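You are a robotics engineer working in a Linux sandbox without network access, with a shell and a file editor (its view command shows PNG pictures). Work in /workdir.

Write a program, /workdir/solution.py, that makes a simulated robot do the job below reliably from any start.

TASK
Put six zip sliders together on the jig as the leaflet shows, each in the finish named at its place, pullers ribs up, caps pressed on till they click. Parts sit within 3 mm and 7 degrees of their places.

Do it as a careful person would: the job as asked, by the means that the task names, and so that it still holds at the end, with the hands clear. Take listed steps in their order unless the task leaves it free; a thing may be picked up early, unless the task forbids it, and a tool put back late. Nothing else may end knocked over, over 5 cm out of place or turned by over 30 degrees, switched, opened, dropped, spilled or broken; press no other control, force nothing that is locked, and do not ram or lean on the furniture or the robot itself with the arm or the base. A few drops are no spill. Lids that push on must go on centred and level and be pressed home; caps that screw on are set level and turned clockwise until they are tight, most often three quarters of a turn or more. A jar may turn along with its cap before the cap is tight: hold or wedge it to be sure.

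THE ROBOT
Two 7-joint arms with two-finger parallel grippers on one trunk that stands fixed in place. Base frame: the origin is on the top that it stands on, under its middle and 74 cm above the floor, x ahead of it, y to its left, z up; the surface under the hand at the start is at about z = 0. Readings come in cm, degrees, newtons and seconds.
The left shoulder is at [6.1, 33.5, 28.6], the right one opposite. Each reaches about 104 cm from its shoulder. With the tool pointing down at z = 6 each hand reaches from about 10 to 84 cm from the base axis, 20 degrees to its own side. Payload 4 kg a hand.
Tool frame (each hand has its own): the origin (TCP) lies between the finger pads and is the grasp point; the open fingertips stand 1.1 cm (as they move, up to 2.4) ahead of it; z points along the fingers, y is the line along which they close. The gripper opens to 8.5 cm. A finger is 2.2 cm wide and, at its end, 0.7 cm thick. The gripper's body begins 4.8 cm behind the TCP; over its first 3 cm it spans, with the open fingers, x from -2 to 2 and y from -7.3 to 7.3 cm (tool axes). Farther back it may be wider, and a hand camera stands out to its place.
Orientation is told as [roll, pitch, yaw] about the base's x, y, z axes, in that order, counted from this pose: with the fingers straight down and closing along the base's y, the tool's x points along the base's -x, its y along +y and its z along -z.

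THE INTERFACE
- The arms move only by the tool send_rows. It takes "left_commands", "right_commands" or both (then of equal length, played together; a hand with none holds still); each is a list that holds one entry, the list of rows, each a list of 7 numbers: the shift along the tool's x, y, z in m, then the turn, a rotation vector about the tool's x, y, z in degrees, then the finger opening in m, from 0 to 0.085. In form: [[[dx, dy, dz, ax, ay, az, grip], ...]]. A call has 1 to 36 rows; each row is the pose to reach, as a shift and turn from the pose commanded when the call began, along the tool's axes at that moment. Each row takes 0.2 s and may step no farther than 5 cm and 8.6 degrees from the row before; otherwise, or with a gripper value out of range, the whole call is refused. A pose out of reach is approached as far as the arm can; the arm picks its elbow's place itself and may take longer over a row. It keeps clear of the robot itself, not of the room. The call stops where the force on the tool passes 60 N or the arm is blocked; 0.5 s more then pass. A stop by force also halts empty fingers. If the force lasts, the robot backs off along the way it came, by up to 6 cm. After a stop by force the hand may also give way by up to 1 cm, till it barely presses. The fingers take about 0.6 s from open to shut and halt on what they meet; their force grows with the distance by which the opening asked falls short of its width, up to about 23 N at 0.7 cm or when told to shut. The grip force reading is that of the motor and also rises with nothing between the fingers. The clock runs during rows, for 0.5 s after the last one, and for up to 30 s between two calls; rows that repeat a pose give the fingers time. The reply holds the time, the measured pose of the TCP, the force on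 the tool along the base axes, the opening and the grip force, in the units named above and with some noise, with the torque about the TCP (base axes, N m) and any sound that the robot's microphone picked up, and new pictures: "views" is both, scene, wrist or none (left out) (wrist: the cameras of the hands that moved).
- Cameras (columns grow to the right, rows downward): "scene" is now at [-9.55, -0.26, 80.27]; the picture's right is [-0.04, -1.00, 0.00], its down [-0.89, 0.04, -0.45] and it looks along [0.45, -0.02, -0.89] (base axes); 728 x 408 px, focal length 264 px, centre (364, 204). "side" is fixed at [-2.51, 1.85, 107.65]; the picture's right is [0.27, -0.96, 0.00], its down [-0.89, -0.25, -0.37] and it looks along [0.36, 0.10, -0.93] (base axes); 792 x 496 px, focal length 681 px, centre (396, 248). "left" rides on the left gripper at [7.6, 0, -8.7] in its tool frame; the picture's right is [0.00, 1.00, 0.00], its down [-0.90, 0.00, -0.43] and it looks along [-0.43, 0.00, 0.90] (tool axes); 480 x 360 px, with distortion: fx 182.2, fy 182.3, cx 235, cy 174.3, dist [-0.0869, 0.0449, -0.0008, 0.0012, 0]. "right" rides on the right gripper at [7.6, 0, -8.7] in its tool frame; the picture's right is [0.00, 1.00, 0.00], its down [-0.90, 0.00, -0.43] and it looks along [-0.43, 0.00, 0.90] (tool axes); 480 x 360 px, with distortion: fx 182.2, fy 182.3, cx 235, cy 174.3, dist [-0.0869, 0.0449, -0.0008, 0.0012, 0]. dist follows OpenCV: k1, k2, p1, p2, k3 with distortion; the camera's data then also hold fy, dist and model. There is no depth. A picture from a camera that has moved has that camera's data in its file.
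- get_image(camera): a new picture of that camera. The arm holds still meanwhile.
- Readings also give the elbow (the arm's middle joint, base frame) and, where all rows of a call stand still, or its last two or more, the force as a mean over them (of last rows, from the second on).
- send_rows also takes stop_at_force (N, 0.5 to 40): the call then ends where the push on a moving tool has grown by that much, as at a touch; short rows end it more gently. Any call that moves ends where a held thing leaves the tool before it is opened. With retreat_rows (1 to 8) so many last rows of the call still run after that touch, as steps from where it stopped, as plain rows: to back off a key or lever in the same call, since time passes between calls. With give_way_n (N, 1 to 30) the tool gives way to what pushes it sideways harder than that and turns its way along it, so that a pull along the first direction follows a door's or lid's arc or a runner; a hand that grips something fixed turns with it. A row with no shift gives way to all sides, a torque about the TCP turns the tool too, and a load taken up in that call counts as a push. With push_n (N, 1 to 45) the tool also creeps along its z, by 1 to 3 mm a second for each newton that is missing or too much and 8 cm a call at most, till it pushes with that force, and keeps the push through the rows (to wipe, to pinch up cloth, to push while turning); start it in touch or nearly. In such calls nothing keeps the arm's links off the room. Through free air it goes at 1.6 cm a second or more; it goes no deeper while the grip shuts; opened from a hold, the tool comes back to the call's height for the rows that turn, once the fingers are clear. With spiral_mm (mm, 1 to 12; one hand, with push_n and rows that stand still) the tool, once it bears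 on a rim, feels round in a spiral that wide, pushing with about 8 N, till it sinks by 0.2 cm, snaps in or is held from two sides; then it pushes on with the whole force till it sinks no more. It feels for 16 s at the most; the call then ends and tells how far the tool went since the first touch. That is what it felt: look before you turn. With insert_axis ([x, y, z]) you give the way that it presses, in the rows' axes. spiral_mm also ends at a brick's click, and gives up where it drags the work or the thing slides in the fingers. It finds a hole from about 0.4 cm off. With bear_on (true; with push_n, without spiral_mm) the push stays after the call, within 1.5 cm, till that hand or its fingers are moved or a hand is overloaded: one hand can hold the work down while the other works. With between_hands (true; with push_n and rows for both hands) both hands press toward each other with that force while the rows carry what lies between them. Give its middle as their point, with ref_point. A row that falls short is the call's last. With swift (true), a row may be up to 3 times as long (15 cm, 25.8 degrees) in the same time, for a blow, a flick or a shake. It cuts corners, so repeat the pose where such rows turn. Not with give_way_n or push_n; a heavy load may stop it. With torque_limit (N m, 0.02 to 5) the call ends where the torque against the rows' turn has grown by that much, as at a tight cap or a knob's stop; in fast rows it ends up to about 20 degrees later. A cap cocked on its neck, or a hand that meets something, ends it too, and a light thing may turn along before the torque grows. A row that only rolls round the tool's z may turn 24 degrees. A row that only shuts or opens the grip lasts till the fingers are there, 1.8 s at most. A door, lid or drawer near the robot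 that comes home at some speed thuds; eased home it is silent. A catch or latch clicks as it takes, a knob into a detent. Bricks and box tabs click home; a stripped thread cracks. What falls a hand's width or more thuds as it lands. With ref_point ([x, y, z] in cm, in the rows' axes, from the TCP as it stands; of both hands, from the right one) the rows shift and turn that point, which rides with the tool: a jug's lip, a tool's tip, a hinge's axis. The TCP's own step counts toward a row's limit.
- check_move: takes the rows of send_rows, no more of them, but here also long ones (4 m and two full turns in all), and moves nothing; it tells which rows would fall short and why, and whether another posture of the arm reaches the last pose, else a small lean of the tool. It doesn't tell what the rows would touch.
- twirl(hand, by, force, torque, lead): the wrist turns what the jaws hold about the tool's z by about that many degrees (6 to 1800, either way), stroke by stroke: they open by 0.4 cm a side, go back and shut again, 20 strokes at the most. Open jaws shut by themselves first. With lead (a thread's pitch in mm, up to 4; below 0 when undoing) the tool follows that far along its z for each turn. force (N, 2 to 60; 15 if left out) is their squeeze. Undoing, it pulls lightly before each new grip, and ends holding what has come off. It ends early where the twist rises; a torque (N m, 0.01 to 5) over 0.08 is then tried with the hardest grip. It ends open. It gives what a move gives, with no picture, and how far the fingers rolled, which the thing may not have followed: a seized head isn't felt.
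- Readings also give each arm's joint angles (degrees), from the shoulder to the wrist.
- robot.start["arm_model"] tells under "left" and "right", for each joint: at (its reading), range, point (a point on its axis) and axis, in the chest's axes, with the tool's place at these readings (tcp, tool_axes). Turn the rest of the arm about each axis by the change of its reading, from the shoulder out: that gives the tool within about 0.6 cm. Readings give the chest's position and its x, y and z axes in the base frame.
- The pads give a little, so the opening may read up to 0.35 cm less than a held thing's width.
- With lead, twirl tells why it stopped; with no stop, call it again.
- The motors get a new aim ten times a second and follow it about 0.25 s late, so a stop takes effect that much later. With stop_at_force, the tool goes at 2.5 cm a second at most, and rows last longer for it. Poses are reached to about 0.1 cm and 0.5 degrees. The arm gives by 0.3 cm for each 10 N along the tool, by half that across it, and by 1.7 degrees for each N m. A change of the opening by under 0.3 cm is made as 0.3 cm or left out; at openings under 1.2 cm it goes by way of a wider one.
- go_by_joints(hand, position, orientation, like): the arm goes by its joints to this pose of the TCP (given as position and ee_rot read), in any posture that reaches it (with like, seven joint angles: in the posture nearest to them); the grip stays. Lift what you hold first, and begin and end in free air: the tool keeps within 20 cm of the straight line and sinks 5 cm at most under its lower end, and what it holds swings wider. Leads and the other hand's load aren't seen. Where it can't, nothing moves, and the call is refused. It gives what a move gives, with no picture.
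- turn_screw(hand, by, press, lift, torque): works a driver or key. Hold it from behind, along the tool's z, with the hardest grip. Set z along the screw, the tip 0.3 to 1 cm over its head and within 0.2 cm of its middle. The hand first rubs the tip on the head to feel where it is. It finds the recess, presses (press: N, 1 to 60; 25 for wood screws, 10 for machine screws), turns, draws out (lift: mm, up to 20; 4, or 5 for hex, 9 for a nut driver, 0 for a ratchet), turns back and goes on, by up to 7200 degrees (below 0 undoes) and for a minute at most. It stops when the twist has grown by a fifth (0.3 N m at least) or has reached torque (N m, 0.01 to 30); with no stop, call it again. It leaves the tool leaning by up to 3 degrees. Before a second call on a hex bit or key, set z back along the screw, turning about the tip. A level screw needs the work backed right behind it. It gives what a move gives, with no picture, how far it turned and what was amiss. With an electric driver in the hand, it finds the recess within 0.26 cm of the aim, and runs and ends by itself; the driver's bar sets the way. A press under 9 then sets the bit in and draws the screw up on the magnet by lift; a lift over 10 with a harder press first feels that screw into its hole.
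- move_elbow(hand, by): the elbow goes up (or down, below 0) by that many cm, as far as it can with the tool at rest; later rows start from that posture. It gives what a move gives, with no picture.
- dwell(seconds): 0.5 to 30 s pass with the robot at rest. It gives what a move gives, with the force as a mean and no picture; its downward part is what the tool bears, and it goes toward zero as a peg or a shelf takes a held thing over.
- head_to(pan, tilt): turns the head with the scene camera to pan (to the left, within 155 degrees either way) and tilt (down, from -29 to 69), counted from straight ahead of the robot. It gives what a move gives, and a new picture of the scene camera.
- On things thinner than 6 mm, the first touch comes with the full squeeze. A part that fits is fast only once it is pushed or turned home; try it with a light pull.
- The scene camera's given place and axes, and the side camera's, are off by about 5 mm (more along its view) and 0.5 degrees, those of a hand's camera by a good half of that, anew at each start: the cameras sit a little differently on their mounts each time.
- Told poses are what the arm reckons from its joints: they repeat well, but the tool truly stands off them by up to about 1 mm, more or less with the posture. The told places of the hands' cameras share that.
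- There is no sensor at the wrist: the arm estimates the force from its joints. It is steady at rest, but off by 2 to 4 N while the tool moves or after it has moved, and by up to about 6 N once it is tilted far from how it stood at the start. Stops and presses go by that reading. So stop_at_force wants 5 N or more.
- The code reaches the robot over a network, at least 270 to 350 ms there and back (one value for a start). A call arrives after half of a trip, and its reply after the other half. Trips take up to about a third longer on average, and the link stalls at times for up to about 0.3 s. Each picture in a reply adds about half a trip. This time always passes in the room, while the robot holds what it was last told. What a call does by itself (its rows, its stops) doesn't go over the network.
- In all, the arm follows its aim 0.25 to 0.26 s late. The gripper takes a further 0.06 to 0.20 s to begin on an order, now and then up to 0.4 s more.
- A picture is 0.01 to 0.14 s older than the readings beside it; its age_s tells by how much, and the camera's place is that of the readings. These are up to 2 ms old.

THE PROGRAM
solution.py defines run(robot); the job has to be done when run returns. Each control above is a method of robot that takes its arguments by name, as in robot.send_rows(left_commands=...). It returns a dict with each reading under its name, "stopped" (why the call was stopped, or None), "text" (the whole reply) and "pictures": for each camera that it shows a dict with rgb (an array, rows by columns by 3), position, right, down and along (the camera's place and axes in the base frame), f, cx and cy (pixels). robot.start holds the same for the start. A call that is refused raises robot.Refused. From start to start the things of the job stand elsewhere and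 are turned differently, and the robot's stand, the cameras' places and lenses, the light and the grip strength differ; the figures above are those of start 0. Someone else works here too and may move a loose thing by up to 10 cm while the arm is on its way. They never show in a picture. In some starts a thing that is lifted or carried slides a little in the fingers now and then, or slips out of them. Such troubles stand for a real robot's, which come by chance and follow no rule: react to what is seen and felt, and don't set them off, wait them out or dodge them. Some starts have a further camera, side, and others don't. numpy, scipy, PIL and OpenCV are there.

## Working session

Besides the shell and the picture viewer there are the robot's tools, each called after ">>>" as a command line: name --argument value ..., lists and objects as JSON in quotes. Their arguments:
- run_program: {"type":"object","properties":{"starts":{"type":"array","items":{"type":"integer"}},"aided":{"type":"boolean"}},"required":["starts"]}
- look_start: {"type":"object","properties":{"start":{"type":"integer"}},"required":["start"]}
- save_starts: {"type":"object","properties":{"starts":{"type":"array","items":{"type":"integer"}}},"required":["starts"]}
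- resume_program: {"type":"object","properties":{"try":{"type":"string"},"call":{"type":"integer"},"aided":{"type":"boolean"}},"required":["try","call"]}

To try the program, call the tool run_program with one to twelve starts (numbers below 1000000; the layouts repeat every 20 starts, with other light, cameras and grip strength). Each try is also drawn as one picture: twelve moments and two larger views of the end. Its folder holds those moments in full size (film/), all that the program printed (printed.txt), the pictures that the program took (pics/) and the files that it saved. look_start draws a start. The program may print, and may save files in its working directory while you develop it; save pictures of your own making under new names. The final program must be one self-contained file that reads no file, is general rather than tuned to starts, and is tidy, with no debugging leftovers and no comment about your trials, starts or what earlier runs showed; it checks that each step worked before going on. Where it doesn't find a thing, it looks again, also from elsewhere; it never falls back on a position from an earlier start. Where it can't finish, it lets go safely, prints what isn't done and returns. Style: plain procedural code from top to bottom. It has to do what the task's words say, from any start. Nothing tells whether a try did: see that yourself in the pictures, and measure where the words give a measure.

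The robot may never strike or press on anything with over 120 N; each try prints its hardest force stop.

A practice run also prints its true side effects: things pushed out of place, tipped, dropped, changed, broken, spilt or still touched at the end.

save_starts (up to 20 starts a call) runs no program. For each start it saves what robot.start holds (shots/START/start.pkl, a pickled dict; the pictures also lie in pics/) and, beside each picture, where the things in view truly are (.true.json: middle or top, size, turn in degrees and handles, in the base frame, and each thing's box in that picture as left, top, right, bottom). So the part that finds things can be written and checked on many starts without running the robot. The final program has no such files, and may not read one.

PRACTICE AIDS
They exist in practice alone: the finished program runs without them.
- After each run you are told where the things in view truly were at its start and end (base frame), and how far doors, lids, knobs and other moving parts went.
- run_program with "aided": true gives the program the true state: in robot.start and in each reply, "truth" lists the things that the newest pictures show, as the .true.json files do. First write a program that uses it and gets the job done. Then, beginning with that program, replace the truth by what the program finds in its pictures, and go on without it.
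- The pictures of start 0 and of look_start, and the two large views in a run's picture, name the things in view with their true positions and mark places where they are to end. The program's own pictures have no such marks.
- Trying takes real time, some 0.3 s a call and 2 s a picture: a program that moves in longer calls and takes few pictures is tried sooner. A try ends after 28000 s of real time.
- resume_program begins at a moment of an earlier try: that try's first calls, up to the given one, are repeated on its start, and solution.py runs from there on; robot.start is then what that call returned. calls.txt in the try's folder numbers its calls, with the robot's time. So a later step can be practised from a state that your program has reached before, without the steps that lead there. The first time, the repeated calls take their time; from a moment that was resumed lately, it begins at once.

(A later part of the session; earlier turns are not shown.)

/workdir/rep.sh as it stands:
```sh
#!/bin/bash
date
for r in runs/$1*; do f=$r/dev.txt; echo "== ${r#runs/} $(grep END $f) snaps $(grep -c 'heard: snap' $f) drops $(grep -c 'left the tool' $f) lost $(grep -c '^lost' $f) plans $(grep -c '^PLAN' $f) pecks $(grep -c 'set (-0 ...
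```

```bash
cd /workdir; ./rep.sh 037; grep -vE "^  (check|holder|lined|slid|press|nudged|!! call [0-9]+ \['heard: snap)" runs/037_start248/dev.txt | cut -c1-190 | sed -n '/PLAN.* 1 black puller/,$p' | head -130
```

```text
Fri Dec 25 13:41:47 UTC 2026
== 037_start240 END t 1312.0 calls 521 pictures 166 cpu 74 MB 343 snaps 6 drops 1 lost 1 plans 26 pecks 0 nudges 6
  by joints left [25.2, 21.0, 58.3, 107.0, -19.8, 62.9, 20.7]
  by joints right [24.1, 21.6, 57.7, 106.9, -20.6, 62.7, 21.7]
== 037_start241 END t 1543.1 calls 600 pictures 205 cpu 97 MB 343 snaps 6 drops 1 lost 1 plans 32 pecks 0 nudges 6
JIG MOVED [-0.4  0.1  0. ] 1.5
== 037_start242 END t 1322.0 calls 550 pictures 172 cpu 61 MB 340 snaps 6 drops 0 lost 0 plans 26 pecks 0 nudges 6
  by joints right [24.3, 21.4, 58.0, 107.3, -20.5, 62.8, 21.7]
== 037_start243 END t 1756.9 calls 641 pictures 264 cpu 159 MB 389 snaps 6 drops 1 lost 1 plans 28 pecks 0 nudges 6
  by joints right [25.1, 21.8, 59.1, 107.1, -21.1, 63.1, 22.1]
== 037_start244 END t 1462.8 calls 583 pictures 201 cpu 92 MB 380 snaps 7 drops 0 lost 0 plans 27 pecks 0 nudges 6
== 037_start245 END t 1559.8 calls 602 pictures 190 cpu 70 MB 337 snaps 6 drops 0 lost 0 plans 31 pecks 0 nudges 6
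  !! call 153 left [29.18, 22.27, 5.78] aim [29.2, 22.3, 5.3] stopped in row 3 (left hand): the force on the tool changed by as much []
  by joints right [22.7, 20.2, 55.1, 107.4, -18.8, 62.2, 19.6]
== 037_start246 END t 1341.4 calls 545 pictures 175 cpu 72 MB 344 snaps 6 drops 0 lost 0 plans 28 pecks 0 nudges 6
  by joints right [25.9, 22.2, 60.7, 107.3, -21.9, 63.3, 23.2]
== 037_start247 END t 1309.0 calls 526 pictures 168 cpu 71 MB 342 snaps 6 drops 0 lost 0 plans 26 pecks 0 nudges 6
== 037_start248 END t 5459.8 calls 1168 pictures 753 cpu 2794 MB 472 snaps 1 drops 2 lost 9 plans 35 pecks 0 nudges 1
  !! call 386 left [40.13, 11.19, 4.28] aim [40.1, 11.3, 4.0] stopped in row 3 (left hand): the force on the tool changed by as much []
  by joints right [24.4, 21.1, 57.9, 107.3, -20.3, 62.7, 21.3]
  by joints left [24.0, 21.1, 57.1, 107.0, -20.1, 62.6, 20.8]
Not done: the black cap at place 2 from the left.
Not done: the silver cap at place 3 from the left.
Not done: the black cap at place 4 from the left.
Not done: the silver cap at place 5 from the left.
Not done: the gold puller at place 6 from the left.
Not done: the gold cap at place 6 from the left.
== 037_start249 END t 1387.4 calls 552 pictures 173 cpu 67 MB 347 snaps 6 drops 0 lost 0 plans 29 pecks 0 nudges 6
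  by joints left [34.0, 30.0, 77.2, 107.5, -31.6, 68.5, 34.0]
== 037_start250 END t 1595.0 calls 640 pictures 244 cpu 75 MB 395 snaps 6 drops 5 lost 5 plans 31 pecks 0 nudges 6
== 037_start252 END t 1337.5 calls 521 pictures 177 cpu 84 MB 406 snaps 6 drops 0 lost 1 plans 25 pecks 0 nudges 6
  by joints right [24.1, 20.2, 57.1, 107.8, -19.4, 62.0, 20.5]
  by joints left [23.6, 20.7, 56.4, 107.1, -19.5, 62.5, 20.3]
  by joints right [24.8, 21.6, 58.8, 107.3, -20.9, 62.8, 22.1]
PLAN t786 c305 1 black puller [39.49, 1.13, 1.91] y1 t0 left w1.7 o3.3 cost 7.7 lean 10 FIT
  seat p133 body [0.01, 0.05, 0.0] [-0.0, -0.0, 0.5] s6.8 [0.63, 0.66, 0.66] 
  shut c312 [39.7, 1.12, 4.14] F [-0.4, -2.0, 0.0] w 1.68 
  laid c316 [28.85, 6.89, 5.39] F [-0.3, 0.8, -0.8] w 1.68 
  centred c321 [27.84, 6.9, 4.85] F [-0.1, 0.6, 1.6] w 1.76 
  seat p137 puller [-0.0, -0.03, -0.0] [-0.4, 1.2, 0.1] s7.9 [0.58, 0.6, 0.5] 
  seat p137 body [0.01, 0.06, 0.0] [0.0, -0.0, 1.0] s4.2 [0.63, 0.5, 0.54] 
PLAN t834 c326 2 silver puller [39.49, -9.15, 1.87] y3 t0 left w1.7 o3.3 cost 6.6 lean 15 FIT
  shut c330 [39.97, -9.11, 4.12] F [0.3, -1.1, 0.2] w 1.68 
  laid c334 [29.13, 1.3, 5.47] F [-0.6, 0.2, -0.4] w 1.68 
  centred c339 [27.78, 1.31, 4.87] F [0.5, -1.6, -0.7] w 1.76 
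  seat p141 puller [0.06, 0.01, -0.0] [-0.1, 0.7, 0.3] s9.8 [0.67, 0.66, 0.67] 
  seat p141 body [-0.0, 0.06, 0.0] [0.0, -0.0, 1.7] s4.6 [0.63, 0.51, 0.71] 
PLAN t872 c344 3 black puller [39.49, -14.6, 1.89] y-2 t0 left w1.7 o3.3 cost 6.6 lean 15 FIT
  shut c348 [39.85, -14.62, 4.17] F [-0.6, -1.1, -1.3] w 1.68 
  laid c352 [29.01, -4.35, 5.48] F [0.0, -0.1, 0.7] w 1.68 
  centred c357 [27.75, -4.29, 4.85] F [-0.4, 0.3, 1.0] w 1.73 
  seat p145 puller [0.06, -0.0, -0.0] [-0.4, 0.1, -0.3] s8.3 [0.62, 0.62, 0.52] 
  seat p145 body [-0.0, 0.03, 0.0] [-0.0, -0.0, 0.8] s5.2 [0.69, 0.48, 0.59] 
PLAN t911 c362 4 silver puller [39.49, 11.57, 1.91] y2 t0 left w1.7 o3.3 cost 7.9 lean 10 FIT
  seat p148 body [-0.03, -0.03, -0.0] [0.0, -0.0, 0.6] s6.4 [0.66, 0.59, 0.55] 
  shut c369 [39.68, 11.56, 4.13] F [-0.4, -0.7, 0.1] w 1.73 
  !! call 371 left [39.84, 3.91, 5.62] aim [28.8, -9.9, 7.1] stopped in row 7 (left hand): the held thing left the tool; the comman []
lost silver puller [39.5, 8.0, 3.5]
  examine p155 [39.5, 8.0] silver puller [39.6, 6.31, 2.19] y-14 t0 flat s12.7 tr3.0 [0.68, 0.76, 0.79] [0.0, 0.3, 'ribs', 3.1] 
PLAN t952 c379 4 silver puller [39.6, 6.31, 2.19] y-14 t0 left w3.2 o4.8 cost 24.4 lean 20 stop [39.67, 11.5, 1.98] y1 t0
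  shut c383 [39.99, 5.94, 4.3] F [-0.5, -1.3, 1.5] w 1.73 
  !! call 386 left [40.13, 11.19, 4.28] aim [40.1, 11.3, 4.0] stopped in row 3 (left hand): the force on the tool changed by as much []
  put down c386 [40.13, 11.19, 4.28] F [-0.3, 1.2, 2.2] w 1.73 
  again p159 [39.7, 11.4] silver puller [39.93, 11.07, 2.05] y30 t0 flat s13.2 tr3.0 [0.69, 0.8, 0.68] [0.0, 0.3, 'ribs', 3.2] 
PLAN t986 c392 4 silver puller [39.93, 11.07, 2.05] y30 t0 left w1.7 o3.3 cost 8.1 lean 15 FIT
  shut c396 [40.37, 11.27, 4.55] F [0.5, -1.5, 1.7] w 1.68 
  laid c401 [29.14, -9.93, 5.77] F [-1.1, -1.2, 2.9] w 1.68 
  centred c406 [27.76, -9.92, 4.9] F [-1.6, -0.6, 1.1] w 1.73 
  seat p163 puller [0.04, -0.01, 0.23] [-0.2, 1.0, -0.5] s12.7 [0.68, 0.72, 0.7] 
  seat p163 body [-0.05, 0.1, 0.0] [0.0, -0.0, 3.4] s3.6 [0.61, 0.55, 0.53] 
  seat p163 puller [0.04, 0.02, 0.23] [-0.2, 1.0, 0.8] s12.7 [0.68, 0.72, 0.7] 
  again p163 [28.7, -9.9] silver puller [28.66, -9.92, 3.37] y-0 t1 flat s12.7 tr2.8 [0.68, 0.72, 0.7] [0.0, 0.3, 'ribs', 3.8] 
PLAN t1028 c411 4 silver puller [28.66, -9.92, 3.37] y-0 t1 left w1.7 o3.3 cost 2.9 lean 16 FIT
PLAN t1028 c411 5 gold puller [39.51, 6.11, 1.93] y-3 t0 left w1.7 o3.3 cost 7.9 lean 10 FIT
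  again p167 [39.5, 6.1] None
lost gold puller [39.5, 6.1, 1.9]
  examine p173 [39.5, 6.1] None
  examine p173 [42.1, 6.1] None
  examine p173 [41.4, 7.9] None
  examine p173 [39.5, 8.7] None
  examine p173 [37.7, 7.9] None
  examine p173 [36.9, 6.1] None
  examine p173 [37.7, 4.3] None
  examine p173 [39.5, 3.5] None
  examine p173 [41.4, 4.3] None
  examine p186 [44.7, -34.3] None
  examine p189 [31.6, -17.7] None
  examine p189 [28.1, -18.3] None
  seat p189 puller [0.25, -0.02, -0.0] [0.5, 1.1, 0.9] s1.9 [0.33, 0.32, 0.29] 
  examine p189 [28.1, -15.5] None
  examine p189 [30.9, -18.3] None
  seat p189 puller [0.25, -0.02, -0.0] [0.5, 1.1, 0.9] s1.9 [0.33, 0.32, 0.29] 
  examine p189 [30.9, -15.5] None
  examine p192 [38.6, 13.5] None
  examine p192 [41.8, 13.5] None
  examine p195 [38.6, -16.5] None
  examine p195 [41.8, -16.5] None
  examine p198 [44.5, 31.3] None
  examine p201 [31.8, 15.3] None
  examine p201 [28.1, 15.3] None
  examine p201 [30.9, 15.3] None
  examine p204 [20.1, -40.3] None
  examine p207 [19.8, -18.3] None
  examine p207 [19.8, -15.5] None
  examine p207 [19.8, -19.3] None
  examine p210 [19.8, -12.7] None
  examine p210 [19.8, -9.9] None
  examine p213 [19.8, -7.1] None
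  examine p213 [19.8, -4.3] None
  examine p216 [19.7, -1.5] None
  examine p216 [19.7, 1.3] None
  examine p219 [19.7, 4.1] None
  examine p219 [19.7, 6.9] None
  elbow left [35.0, 21.9, 62.8, 137.9, -34.0, 36.6, -25.8] [19.81, 24.38, 67.39]
  !! call 478 left [31.04, 39.03, 11.0] aim [31.0, 39.0, 11.0] None ['left hand out of reach, approached as far as the arm can: row 1']
  elbow now [20.0, 16.4, 41.5, 137.5, -21.0, 31.7, -41.8] [17.8, 29.41, 68.81]
  examine p232 [31.2, -5.9] None
  examine p232 [28.1, -7.1] None
  examine p232 [28.1, -4.3] None
  examine p232 [30.9, -7.1] None
  examine p232 [30.9, -1.5] None
  examine p235 [19.7, 9.7] None
  examine p235 [19.7, 12.5] None
  examine p235 [19.7, 6.9] None
  examine p238 [19.7, 15.3] None
  examine p238 [19.6, 16.5] None
  examine p241 [25.3, -18.3] None
  examine p241 [28.1, -18.3] None
  seat p241 puller [0.5, -0.0, 0.03] [0.7, 2.0, 1.5] s0.4 [0.37, 0.25, 0.19] 
  examine p241 [28.1, -15.5] None
  examine p244 [25.3, -12.7] None
  examine p244 [28.1, -12.7] black puller [28.53, -10.96, 2.67] y-0 t88 LEAN s2.8 tr0.6 [0.51, 0.58, 0.13] [-0.3, -0.9, 'ribs', 2.5] 
  examine p244 [28.1, -9.9] silver puller [28.01, -9.92, 3.6] y-180 t10 LEAN s3.2 tr0.8 [0.37, 0.47, 0.54] [0.1, 0.3, 'ribs', 2.7] 
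  examine p247 [25.3, -7.1] None
  examine p250 [25.3, -1.5] None
  examine p250 [28.1, -1.5] None
  examine p250 [28.1, 1.3] None
  examine p253 [25.3, 4.1] None
  examine p253 [28.1, 4.1] None
  examine p253 [28.1, 6.9] None
  examine p256 [25.3, 9.7] None
  examine p256 [28.1, 9.7] None
  examine p256 [28.1, 12.5] None
  examine p259 [25.3, 15.3] None
  examine p259 [28.1, 15.3] None
  examine p262 [30.9, -12.7] None
  examine p262 [31.4, -11.3] None
  seat p262 puller [0.16, 0.09, 0.0] [-0.1, 1.0, 0.3] s0.5 [0.29, 0.31, 0.29] 
  examine p262 [30.9, -15.5] None
  examine p265 [30.9, 4.1] None
  examine p265 [31.2, -0.3] silver puller [28.52, 1.31, 3.41] y180 t13 LEAN s3.1 tr0.7 [0.22, 0.54, 0.46] [0.0, 0.3, 'ribs', 3.0] 
  examine p265 [31.2, 3.1] silver puller [28.54, 1.31, 3.41] y180 t13 LEAN s3.1 tr0.7 [0.21, 0.55, 0.48] [0.0, 0.3, 'ribs', 3.0] 
  examine p278 [30.9, 9.7] None
  examine p278 [28.1, 6.9] None
  examine p278 [28.1, 9.7] None
  examine p278 [28.1, 12.5] gold puller [28.63, 12.2, 3.7] y1 t54 LEAN s2.6 tr0.6 [0.38, 0.59, 0.42] [1.3, -0.2, 'ribs', 3.2] 
  examine p281 [28.6, 12.2] None
  examine p281 [25.3, 9.7] gold puller [28.82, 12.3, 3.75] y-2 t3 LEAN s3.5 tr0.8 [0.3, 0.59, 0.55] [1.4, -0.3, 'ribs', 4.3] 
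  examine p281 [31.8, 15.3] gold puller [28.67, 12.28, 3.9] y-1 t0 flat s3.3 tr0.8 [0.23, 0.53, 0.52] [1.4, -0.3, 'ribs', 3.6] 
  examine p281 [28.1, 15.3] None
  examine p281 [30.9, 15.3] black puller [29.21, 14.84, 1.59] y-180 t0 LEAN s4.2 tr0.7 [0.85, 0.88, 0.83] [-0.4, -0.5, 'ribs', 0.5] 
  examine p284 [29.2, 14.8] None
  examine p284 [25.3, 15.3] None
  examine p287 [17.1, -33.9] None
```

```bash
cd /workdir; cat src/f_stock.py src/d_parts.py
```

```text
# ---------------------------------------------------------------- keeping track of the parts

def missing(job):
    """The kinds and finishes of which too few parts are known."""
    finishes = [place.finish for place in job.places]
    return {(kind, finish) for kind in KINDS for finish in finishes
            if sum(part.kind == kind and part.finish == finish for part in job.parts) < finishes.count(finish)}


def from_known_parts(job, spot):
    return min([apart(apply(part.pose, SHAPES[part.kind].points).T, spot).min() for part in job.parts], default=9.0)


def add_part(job, found, hand):
    """Notes a part that was found; if it is at all doubtful, only one that is missing and hasn't proved false before."""
    likely = (found.kind, found.finish) in missing(job) and all(apart(middle_of(found), spot) > 0.8 for spot in job.false)
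    if (likely or found.trust > 1.25) and not overlaps(job, found, None):
        job.parts.append(SimpleNamespace(kind=found.kind, finish=found.finish, pose=found.pose, flat=found.flat, trust=found.trust,
                                         ribs="up" if found.ribs >= 1 else None, hand=hand, seated=False, confirmed=False,
                                         regrip=False, failures=0, misses=0, stops=[]))


def examine(job, spots, margin, looks):
    """Looks closely at spots that lie a margin off the known parts, till no part is missing; gives the doubtful finds."""
    def open_question(spot):
        return missing(job) and from_known_parts(job, spot) >= margin and job.now["time"] < TIME_ALLOWED

    doubts = []
    for _ in range(looks):
        spots = list(filter(open_question, spots))
        if not spots:
            break
        views, again = look_at(job, spots[0]), []
        for spot in filter(open_question, [spot for spot in spots if apart(spot, spots[0]) < 4.5]):
            kinds = [kind for kind in KINDS if any(kind == other for other, _ in missing(job))
                     and (kind != "puller" or margin < 0.5 or abs(undo(job.jig, spot)[1]) < 18)]
            found = identify(job, spot, views, kinds)
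            if found and found.trust < 1.6 and apart(middle_of(found), spot) > 0.8:
                found = max(found, identify(job, middle_of(found), views, kinds) or found, key=lambda found: found.score)
            log_found(job, "examine", spot, found)  #dev
            job.examined.append(spot)
            if found and found.trust >= 1:
                add_part(job, found, job.look.hand)
            elif found:
                doubts.append(found)
                if apart(middle_of(found), spots[0]) > 2.5:
                    again.append(middle_of(found))
        spots = again + [spot for spot in spots if apart(spot, spots[0]) >= 4.5]
    return doubts


def take_stock(job, views, doubts=()):
    """Looks for the missing parts: at the plainest spots in these views, then at faint ones and on the jig, where they
    don't stand out. Each round prefers spots that weren't examined yet, and takes more doubtful finds as its last resort."""
    spots = find_spots(job, views)
    plain = sorted((spot for strength, spot in spots if strength > 0.012), key=lambda spot: -spot[1])
    doubts = [*doubts, *examine(job, plain, 0.9, 30)]
    if job.rounds:
        spots += [(0.006, spot) for spot in apply(job.jig, box_corners((LABEL_X, -2.5, 0.3, 3.1), np.arange(-16.8, 16.9, 2.8), [0]))]
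    spots.sort(key=lambda spot: -spot[0] * 0.3 ** sum(apart(spot[1], other) < 1 for other in job.examined))
    doubts += examine(job, [spot for _, spot in spots], 0.35, 12 if job.rounds else 6)
    for found in sorted(doubts, key=lambda found: -found.trust):
        if found.trust > 0.85 - 0.1 * job.rounds:
            add_part(job, found, None)
    job.rounds += 1


def lose(job, part, spot):
    """Gives up a part's known pose and looks for it: around a spot, then everywhere."""
    job.parts = [other for other in job.parts if other is not part]
    print("lost", part.finish, part.kind, np.round(spot, 1).tolist())  #dev
    if not missing(job):
        return
    spots = [(strength * (1.2 - apart(near, spot) / 13), near) for strength, near in find_spots(job, look_at(job, spot, height=22))]
    doubts = examine(job, [near for strength, near in sorted(spots, key=lambda pair: -pair[0]) if strength > 0.005], 0.45, 3)
    doubts += examine(job, [spot + (x, y, 0) for x, y in [(0, 0), *2.6 * COMPASS]], 0.0, 1)
    if missing(job):
        take_stock(job, survey(job), doubts)


def update(job, part, found):
    part.pose, part.flat, part.trust, part.ribs = found.pose, found.flat, found.trust, "up" if found.ribs >= 1 else None
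    part.finish = found.finish if found.trust >= 1.3 else part.finish
    part.hand, job.fresh = job.look.hand, part


def look_again(job, part, hand=None, views=None):
    """Measures afresh how a loose part lies; gives False if it isn't there any more."""
    views = views or look_at(job, middle_of(part), hand)
    found = identify(job, middle_of(part), views, [part.kind], part)
    log_found(job, "again", middle_of(part), found)  #dev
    if not found or (found.finish != part.finish and found.trust < 1.3):
        lose(job, part, middle_of(part))
        return False
    update(job, part, found)
    return True


def look_for_ribs(job, part):
    """Looks along a puller from its tail, where ribs show best, to learn which way up it lies."""
    views = look_at(job, middle_of(part), slant=0.6 * part.pose[:3, 0])
    if look_again(job, part, views=views) and part.ribs is None:
        part.ribs = "down" if ribs_show(part.pose, views) < 1 else "up"


# ---------------------------------------------------------------- finding the loose parts

PAD = 100
SEARCH_RADIUS = {"body": 2.1, "puller": 3.2, "cap": 1.6}
SURE_SCORE = {"body": 3.6, "puller": 4.2, "cap": 1.8}
STEADY_LIES = {"body": [turn(x=by) @ turn(z=nose) for by, nose in ((0, 0), (90, -6.8), (-90, 6.8), (151, 0), (180, 0), (209, 0))],
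               "puller": [np.eye(3), turn(x=90)], "cap": [turn(x=by) for by in (0, 90, -90, 180)]}
COMPASS = np.array([turn(z=way)[:2, 0] for way in range(0, 360, 45)])
LEANS = [turn(*(by * way)) for by in (17, 33) for way in COMPASS]
LEANING_LIES = {"body": LEANS, "cap": LEANS + [turn(x=by) for by in (-120, -60, 60, 120)],
                "puller": [turn(y=pitch) @ turn(x=roll) for pitch in range(-27, 28, 9) for roll in (-36, -16, 0, 16, 36)]
                + [turn(x=by) for by in (-60, 60)]}


def cells_of(job, points):
    """The cells of the height maps, a millimetre each, under these points."""
    cells = ((undo(job.board, points)[..., :2] + (30, 70)) * 10).astype(int)
    return np.clip(cells[..., 0], 0, 699), np.clip(cells[..., 1], 0, 1399)


def middle_of(part):
    return apply(part.pose, SHAPES[part.kind].middle)


def heap(job, ground, blocks):
    """A height map with these blocks added."""
    height = ground.copy()
    for block in sorted(blocks, key=lambda block: block[:, 2].max()):
        cv2.fillConvexPoly(height, cv2.convexHull(np.column_stack(cells_of(job, block)[::-1]).astype(np.int32)), block[:, 2].max())
    return np.maximum(height, ground)


def blocks_of(parts):
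    return [apply(part.pose, block) for part in parts for block in SHAPES[part.kind].blocks]


def height_map(job, parts):
    """The ground with the holders and these parts on it."""
    return heap(job, job.ground, [apply(job.jig, block) for block in JIG.blocks[1:]] + blocks_of(parts))


def supports(job, loose=()):
    """A height map of all that a part can rest on, these loose parts included."""
    return cv2.erode(height_map(job, [*loose, *(part for part in job.parts if part.seated)]), np.ones((3, 3)))


def note_supports(job):
    """Notes the heights of the ground (the table, the board, the rack and the plate), bare and with all that is fixed on it."""
    slabs = [(job.board, BOARD, BOARD_TOP), (job.jig, PLATE, PLATE_TOP)] + [(job.board, rail, RAIL_TOP) for rail in RAILS]
    job.ground = heap(job, np.zeros((700, 1400)), [apply(pose, box_corners(np.add(sides[:2], (0.05, -0.05)), np.add(sides[2:], (0.05, -0.05)), [top - PLATE_TOP]))
                                                   for pose, sides, top in slabs])
    job.rest = supports(job)


def note_jig(job, pose):
    """Notes that the jig has slid to a new pose, with all that is on its holders."""
    change, job.jig = pose @ np.linalg.inv(job.jig), pose
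    print("JIG MOVED", np.round(undo(job.board, pose[:3, 3]), 2), round(heading(pose[:, 0]), 1))  #dev
    for place in job.places:
        place.holder, place.hand = change @ place.holder, None
        for part in place.parts.values():
            part.pose = change @ part.pose
    note_supports(job)


def cover(job, place, but=None):
    """A test of which lines of sight near a place run into the ground, the jig or another known part."""
    others = [(SHAPES[part.kind], part.pose) for part in job.parts if part is not but and apart(middle_of(part), place) < 6]

    def hides(rays):
        hidden = rays[..., 2] < job.ground[cells_of(job, rays)] - 0.2
        for shape, pose in others + [(JIG, job.jig)]:
            hidden[:, 2:] |= inside(shape, undo(pose, rays[:, 2:]))
        return hidden.any(1)
    return hides


def corner_strength(view, points, seen):
    """How strong the picture's edges are in their weakest direction, around these points of a level grid."""
    colour = np.log(cv2.GaussianBlur(sample(view.rgb, project(view, points)), (0, 0), 0.6) + np.float32(20))
    du, dv = gradients(colour - 0.5 * colour.mean(2, keepdims=True))
    damping = seen[..., None] / np.sqrt(np.sqrt((du ** 2 + dv ** 2).sum(2, keepdims=True)) + 0.03)
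    uu, vv, uv = (cv2.GaussianBlur((a * b * damping ** 2).sum(2), (0, 0), 3.0) for a, b in ((du, du), (dv, dv), (du, dv)))
    return (uu + vv) / 2 - np.hypot((uu - vv) / 2, uv)


def find_spots(job, views):
    """Places where a loose part may lie, each with its strength, the strongest first."""
    points = apply(job.board, grid(np.arange(-24, 26, 0.2), np.arange(-52, 52, 0.2), 1.3 - PLATE_TOP))
    on_jig = [box_corners((-2.5, 3.8), (y - 1.3, y + 1.3), (0, 1.6)) for y in HOLDER_YS] + [box_corners((PLATE[0], -7.4), PLATE[2:], [0])]
    on_jig += [box_corners((PLATE[1] - 0.3, PLATE[1]), (side * 16.7, side * PLATE[3]), (-1, 0)) for side in (-1, 1)]
    leaflet = [box_corners((18.6, 45), (-23, 23), (-PLATE_TOP, -PLATE_TOP + 0.1)),
               np.vstack([box_corners([18.6], (-22, 22), [-PLATE_TOP]), box_corners([32], (-22, 22), (-PLATE_TOP, 23))])]
    known = [apply(job.jig, block) for block in on_jig] + [apply(job.leaflet, block) for block in leaflet]
    total, weight = np.zeros((2, *points.shape[:2]))
    for view in views:
        mask, sight = view.free.copy(), view.pose[:3, 3] - points
        for block in known:
            if (undo(view.pose, block)[:, 2] > 0.5).any():
                paint(view, mask, block, 0)
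        seen = cv2.erode(sample(mask, project(view, points)), np.ones((5, 5))) > 0.9
        share = (sight[..., 2] / np.linalg.norm(sight, axis=-1)) ** 4
        total = total + share * corner_strength(view, points, seen)
        weight = weight + share * cv2.GaussianBlur(seen.astype(float), (0, 0), 3.0)
    strength = total / np.maximum(weight, 0.3)
    strength = cv2.GaussianBlur(strength - ndimage.percentile_filter(strength, 30, (71, 1)), (0, 0), 3.5)
    peaks = (strength == ndimage.maximum_filter(strength, 7)) & (strength > 0.003) & (points[..., 0] > 9)
    for shoulder in job.shoulder.values():
        peaks &= apart(np.moveaxis(points, -1, 0), shoulder) > 6.5
    return sorted(zip(strength[peaks], points[peaks]), key=lambda spot: -spot[0])


def edge_maps(view):
    """For twelve directions, how good an edge (0 to 1) lies at or beside each pixel."""
    maps = []
    uu, vv, uv = ((a * b).sum(2) for a, b in ((view.du, view.du), (view.dv, view.dv), (view.du, view.dv)))
    for way in np.radians(np.arange(0, 180, 15)).tolist():
        across = np.maximum((uu + vv) / 2 + (uu - vv) / 2 * math.cos(2 * way) + uv * math.sin(2 * way), 0)
        strength = np.maximum(np.sqrt(across) - 1.2 * np.sqrt(np.maximum(uu + vv - across, 0)), 0)
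        maps.append(cv2.GaussianBlur(strength / (strength + 2.6 * float(view.grain)), (0, 0), 0.8))
    return np.pad(np.where(view.free > 0, maps, 0.25) - 0.25, ((0, 0), (PAD, PAD), (PAD, PAD))).astype(np.float32)


def search(job, kind, place, views, rest, lies, leaning=False):
    """Lays a part on its supports around a place, in each lie and at each yaw; gives the poses that suit best first."""
    shape = SHAPES[kind]
    steps = np.arange(-1, 1.001, 0.16 / SEARCH_RADIUS[kind]) * SEARCH_RADIUS[kind]
    spots = (grid(steps, steps, 0.0) + (place[0], place[1], 0)).reshape(-1, 3)
    rows, columns = cells_of(job, spots)
    for view in views:
        if not hasattr(view, "edges"):
            view.edges = edge_maps(view)
    found = []
    for lie, yaw in product(lies, np.arange(0, 180 if kind == "cap" else 360, 6 if kind == "puller" else 10)):
        axes = turn(z=yaw) @ lie
        arms = (shape.points - shape.middle) @ axes.T
        under = arms[(shape.points[:, 2] < 0.01) | (arms[:, 2] < arms[:, 2].min() + 0.1)][::2]
        reach = np.round(10 * under @ job.board[:3, :3]).astype(int)
        ground = rest.take((rows * 1400 + columns)[:, None] + reach[:, 0] * 1400 + reach[:, 1], mode="clip")
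        spots[:, 2] = (ground - under[:, 2]).max(1)
        touches = ground - under[:, 2] > spots[:, 2:] - 0.25
        steady = (touches.astype(np.float32) @ (under[:, :2] @ COMPASS.T > -0.3).astype(np.float32)).all(1)
        if leaning:
            steady &= np.where(touches, ground, 0).max(1) > np.where(touches, ground, 9).min(1) + 0.2
        if not steady.any():
            continue
        centres = spots[steady]
        centre, score = centres[np.argmin(np.linalg.norm(centres[:, :2] - place[:2], axis=1))], 0.0
        for view in views:
            sight = in_sight(shape, frame(centre - axes @ shape.middle, axes), view, nothing, anywhere=True)
            _, height, width = view.edges.shape
            origins = np.round(np.clip(project(view, centres), -20, (width - 2 * PAD + 20, height - 2 * PAD + 20)) + PAD)
            offsets = np.round(project(view, centre + arms[sight.seen]) - project(view, centre))
            ways = np.round(heading(sight.normals.T) / 15) % 12
            index = (origins @ (1, width)).astype(int)[:, None] + (offsets @ (1, width) + ways * width * height).astype(int)
            score = score + view.edges.take(index, mode="clip") @ (sight.weights * np.where(sight.outline, 1.0, 0.6))
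        found.append((score.max(), frame(centres[score.argmax()] - axes @ shape.middle, axes)))
    return [pose for _, pose in sorted(found, key=lambda pair: -pair[0])]


def near_a_step(job, kind, pose, rest):
    shape = SHAPES[kind]
    return np.ptp(rest[cells_of(job, apply(pose, shape.middle + 1.3 * (shape.points - shape.middle)))]) > 0.2


def borne(job, kind, pose, rest):
    """Whether its supports touch a part all round its middle."""
    points = apply(pose, SHAPES[kind].points)
    gaps = points[:, 2] - rest[cells_of(job, points)]
    arms = points[gaps < 0.22] - apply(pose, SHAPES[kind].middle)
    return (arms[:, :2] @ COMPASS.T > -0.35).any(0).all()


def hollow_shows(pose, views):
    """How plainly (0 to 0.5) the pictures show the hollow or the notch that a cap in this pose turns upward."""
    def shades(view, points):
        return np.log(sample(view.rgb, project(view, apply(pose, points))) + 10.0)

    if pose[2, 2] < -0.57:
        hollow = box_corners((-0.66, -0.58, -0.5, 0.5, 0.58, 0.66), (-0.08, 0, 0.08), [0.1])
        rim = np.vstack([box_corners((-0.85, -0.65, -0.45, 0.45, 0.65, 0.85), (-0.33, 0.33), [0]), box_corners((-0.92, 0.92), (-0.2, 0.2), [0])])
        signs = [np.median(shades(view, rim).mean(1)) - np.median(shades(view, hollow).mean(1)) for view in views]
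    else:
        side = [0.41 * np.sign(pose[2, 1])]
        notch = box_corners((-0.16, 0, 0.16), side, (0.1, 0.19, 0.28))
        wall = np.vstack([box_corners((-0.75, -0.55, 0.55, 0.75), side, (0.15, 0.3, 0.45)), box_corners((-0.3, 0, 0.3), side, [0.6])])
        signs = []
        for view in views:
            colour = np.median(shades(view, wall), axis=0)
            signs.append(np.abs(shades(view, notch) - colour).mean() - np.abs(shades(view, wall) - colour).mean())
    return np.clip(np.mean(signs), 0, 0.5)


def ribs_show(pose, views):
    """How plainly the pictures show ribs, two to the cm, on the upper face of a puller: from 1 on they are there."""
    points = grid(np.arange(-1.4, 2.1, 0.04), np.arange(-0.5, 0.51, 0.1), 0.28)
    waves = np.exp(2j * np.pi * points[..., :2] @ np.transpose([(2, 0), *product((1.5, 2, 2.5, 3, 3.5), (-2.73, -1.82, 1.82, 2.73))]))
    signs = []
    for view in views:
        pixels = project(view, apply(pose, points))
        if sample(view.free, pixels).min() > 0.9:
            shade = np.log(sample(view.rgb.mean(2, dtype=np.float32), pixels) + 10)
            shade = (shade - ndimage.gaussian_filter1d(shade, 6, axis=0)) * np.sqrt(np.hanning(len(shade)))[:, None]
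            ribs, *grain = np.abs((shade[..., None] * waves).mean((0, 1)))
            signs.append(ribs / (np.median(grain) + 0.00035) / 2.15)
    return np.mean(signs) if signs else np.nan


def settle(job, kind, pose, views, rest, but):
    """Fits a part that lies about so: in the nearest steady lie, or leaning where there is something to lean on."""
    shape = SHAPES[kind]
    middle = apply(pose, shape.middle)
    hides = cover(job, middle, but)
    fits = []
    if near_a_step(job, kind, pose, rest):
        fits.append(fit(shape, pose, views, (0.5, 0.5, 0.3, 8, 8, 8), hides, floor=lambda points: rest[cells_of(job, points)]))
        fits[0].flat, pose = False, fits[0].pose
        fits[0].score -= (0.16 if borne(job, kind, pose, rest) else 0.3) * abs(fits[0].score)
        middle = apply(pose, shape.middle)
    lie = min(STEADY_LIES[kind], key=lambda lie: angle_between(lie[2], pose[2, :3]))
    if not fits or angle_between(lie[2], pose[2, :3]) < 14:
        axes = turn(z=heading((pose[:3, :3] @ lie.T)[:, 0])) @ lie
        pose = frame(middle - axes @ shape.middle, axes)
        points = apply(pose, shape.middle + 0.85 * (shape.points - shape.middle))
        pose[2, 3] += rest[cells_of(job, points)].max() - apply(pose, shape.points)[:, 2].min()
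        fits.append(fit(shape, pose, views, (0.5, 0.5, 0.02, 0.001, 0.001, 8), hides))
        fits[-1].flat = lie is STEADY_LIES[kind][0]
    found = max(fits, key=lambda found: found.score)
    tilt = angle_between(found.pose[:3, 2], (0, 0, 1))
    if tilt > 55:
        found.score *= (0.72 + 1.25 * hollow_shows(found.pose, views) if kind == "cap"
                        else 0.75 if kind == "puller" else 0.96 if tilt < 125 else 0.85)
    found.kind, found.score = kind, found.score / len(views)
    return found


def colour_of(found, views):
    """How yellow a part looks, and how bright beside the rest of the picture."""
    shape = SHAPES[found.kind]
    cells = shape.low + (np.argwhere(shape.filled[::3, ::3, ::3]) * 3 + 0.5) * CELL
    points = apply(found.pose, shape.middle + 0.75 * (cells - shape.middle))
    looks = []
    for view in views:
        pixels = project(view, points)
        pixels = pixels[sample(view.free, pixels) > 0.9]
        if len(pixels) > 10:
            colours = np.log(sample(view.rgb, pixels) + 4.0)
            looks.append((np.median(colours[:, 0] - colours[:, 2]),
                          np.percentile(colours.mean(1), 30) - np.log(np.median(view.grey[view.free > 0]) + 4.0)))
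    return np.mean(looks, axis=0) if looks else (0, 0)


def rated(job, found, views):
    """Notes a fit's finish, and how sure it is that a part is there: from 1 on there is little doubt."""
    yellow, bright = colour_of(found, views)
    found.colour = yellow, bright  #dev
    found.finish = "gold" if yellow > 0.62 else "silver" if bright > -0.42 else "black"
    off_colour = np.clip(min(abs(yellow) - 0.18, 0.9 - yellow), 0, 0.5)
    edges = min(found.score / SURE_SCORE[found.kind] / (0.85 if found.finish == "black" else 1), (np.mean(found.shares) - 0.22) / 0.17)
    ends = undo(job.jig, apply(found.pose, SHAPES[found.kind].middle + [(-1, 0, 0), (1, 0, 0)]))
    on_lettering = found.kind == "cap" and found.finish != "gold" and (np.abs(ends[:, :2] - (LABEL_X, 0)) < (0.55, 17)).all()
    found.trust = edges * (1 - 1.5 * off_colour) * (0.55 if on_lettering else 1)
    found.ribs = ribs_show(found.pose, views) if found.kind == "puller" else np.nan
    return found


def overlaps(job, found, but):
    """Whether a find takes up the room of a known part, or is that very part."""
    shape = SHAPES[found.kind]
    core = apply(found.pose, shape.middle + 0.7 * (shape.points - shape.middle))
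    for part in job.parts:
        underneath = part.seated and (part.kind, found.kind) == ("body", "puller")
        if part is not but and not underneath and apart(middle_of(part), core[0]) < 7:
            other = SHAPES[part.kind]
            alike = (part.kind, part.finish) == (found.kind, found.finish) and np.abs(part.pose - found.pose).max() < 0.6
            if alike or (np.abs(undo(part.pose, core) - other.middle) < 0.42 * other.size).all(1).mean() > 0.25:
                return True
    return False


def seat_of(place, kind):
    """Where a part belongs: by the holder for a body, by the body for the others."""
    if kind == "body":
        return place.holder @ frame(SEAT[kind])
    body = place.parts["body"].pose
    x, y, _ = undo(place.holder, apply(body, np.subtract(SEAT["cap"], SEAT["body"])))
    if kind == "cap":
        return frame(apply(place.holder, (x, y, SEAT["cap"][2])), body[:3, :3])
    return place.holder @ frame((x, y, 0), turn(z=heading((4.9, -y)))) @ frame(np.subtract(SEAT[kind], (SEAT["cap"][0], 0, 0)))


def fit_at_seat(job, place, kind, views, but):
    """The best fit for a part at or near its seat."""
    seat = seat_of(place, kind)
    hides = cover(job, seat[:3, 3], but)
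    if kind == "body":
        starts, slack = [(x, 0, 0) for x in (0, -0.4, -0.8, -1.3, -1.8, -2.3)], (0.3, 0.2, 0.001, 0.001, 0.001, 3)
    else:
        starts, slack = [(0, 0, 0), (0, 0, 0.5), (0.35, 0, 0.4), (-0.35, 0, 0.4), (0, 0.4, 0.3), (0, -0.4, 0.3)], (0.3, 0.3, 0.2, 2, 3, 5)
    found = max((fit(SHAPES[kind], seat @ frame(start), views, slack, hides) for start in starts), key=lambda found: found.score)
    found.pose[2, 3] = max(found.pose[2, 3], seat[2, 3])
    found.kind, found.score, found.flat = kind, found.score / len(views), angle_between(found.pose[:3, 2], (0, 0, 1)) < 8
    log_seat(job, place, found)  #dev
    return rated(job, found, views)


def identify(job, spot, views, kinds, but=None):
    """The part that best explains what the views show around a spot; None if none does."""
    def fits_for(kind, lies, count, leaning=False, rest=job.rest):
        poses = search(job, kind, spot, views, rest, lies, leaning)[:count]
        return [rated(job, settle(job, kind, pose, views, rest, but), views) for pose in poses]

    def best_of(fits):
        fits = [found for found in fits if found.trust > 0.6 and not overlaps(job, found, but)]
        return max(fits, key=lambda found: (found.trust >= 1, found.score), default=None)

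    if len(views) < 2:
        return None
    fits = [found for kind in kinds for found in fits_for(kind, STEADY_LIES[kind][:1], 4)]
    fits += [fit_at_seat(job, place, kind, views, but) for place in job.places for kind in kinds
             if len(place.parts) == KINDS.index(kind) and apart(seat_of(place, kind)[:3, 3], spot) < 2.5]
    others = [part for part in job.parts if part.kind == "puller" and not part.seated and part is not but and apart(middle_of(part), spot) < 4.5]
    if others and "puller" in kinds:
        fits += fits_for("puller", LEANING_LIES["puller"], 6, rest=supports(job, others))
    best = best_of(fits)
    if best and best.flat and np.mean(best.shares) > 0.58:
        kinds = [best.kind] if best.kind == "cap" or (best.kind == "body" and near_a_step(job, "body", best.pose, job.rest)) else []
    for kind in kinds:
        fits += [found for lie in STEADY_LIES[kind][1:] for found in fits_for(kind, [lie], 2)]
        fits += fits_for(kind, LEANING_LIES[kind], 8, True)
    return best_of(fits)
```

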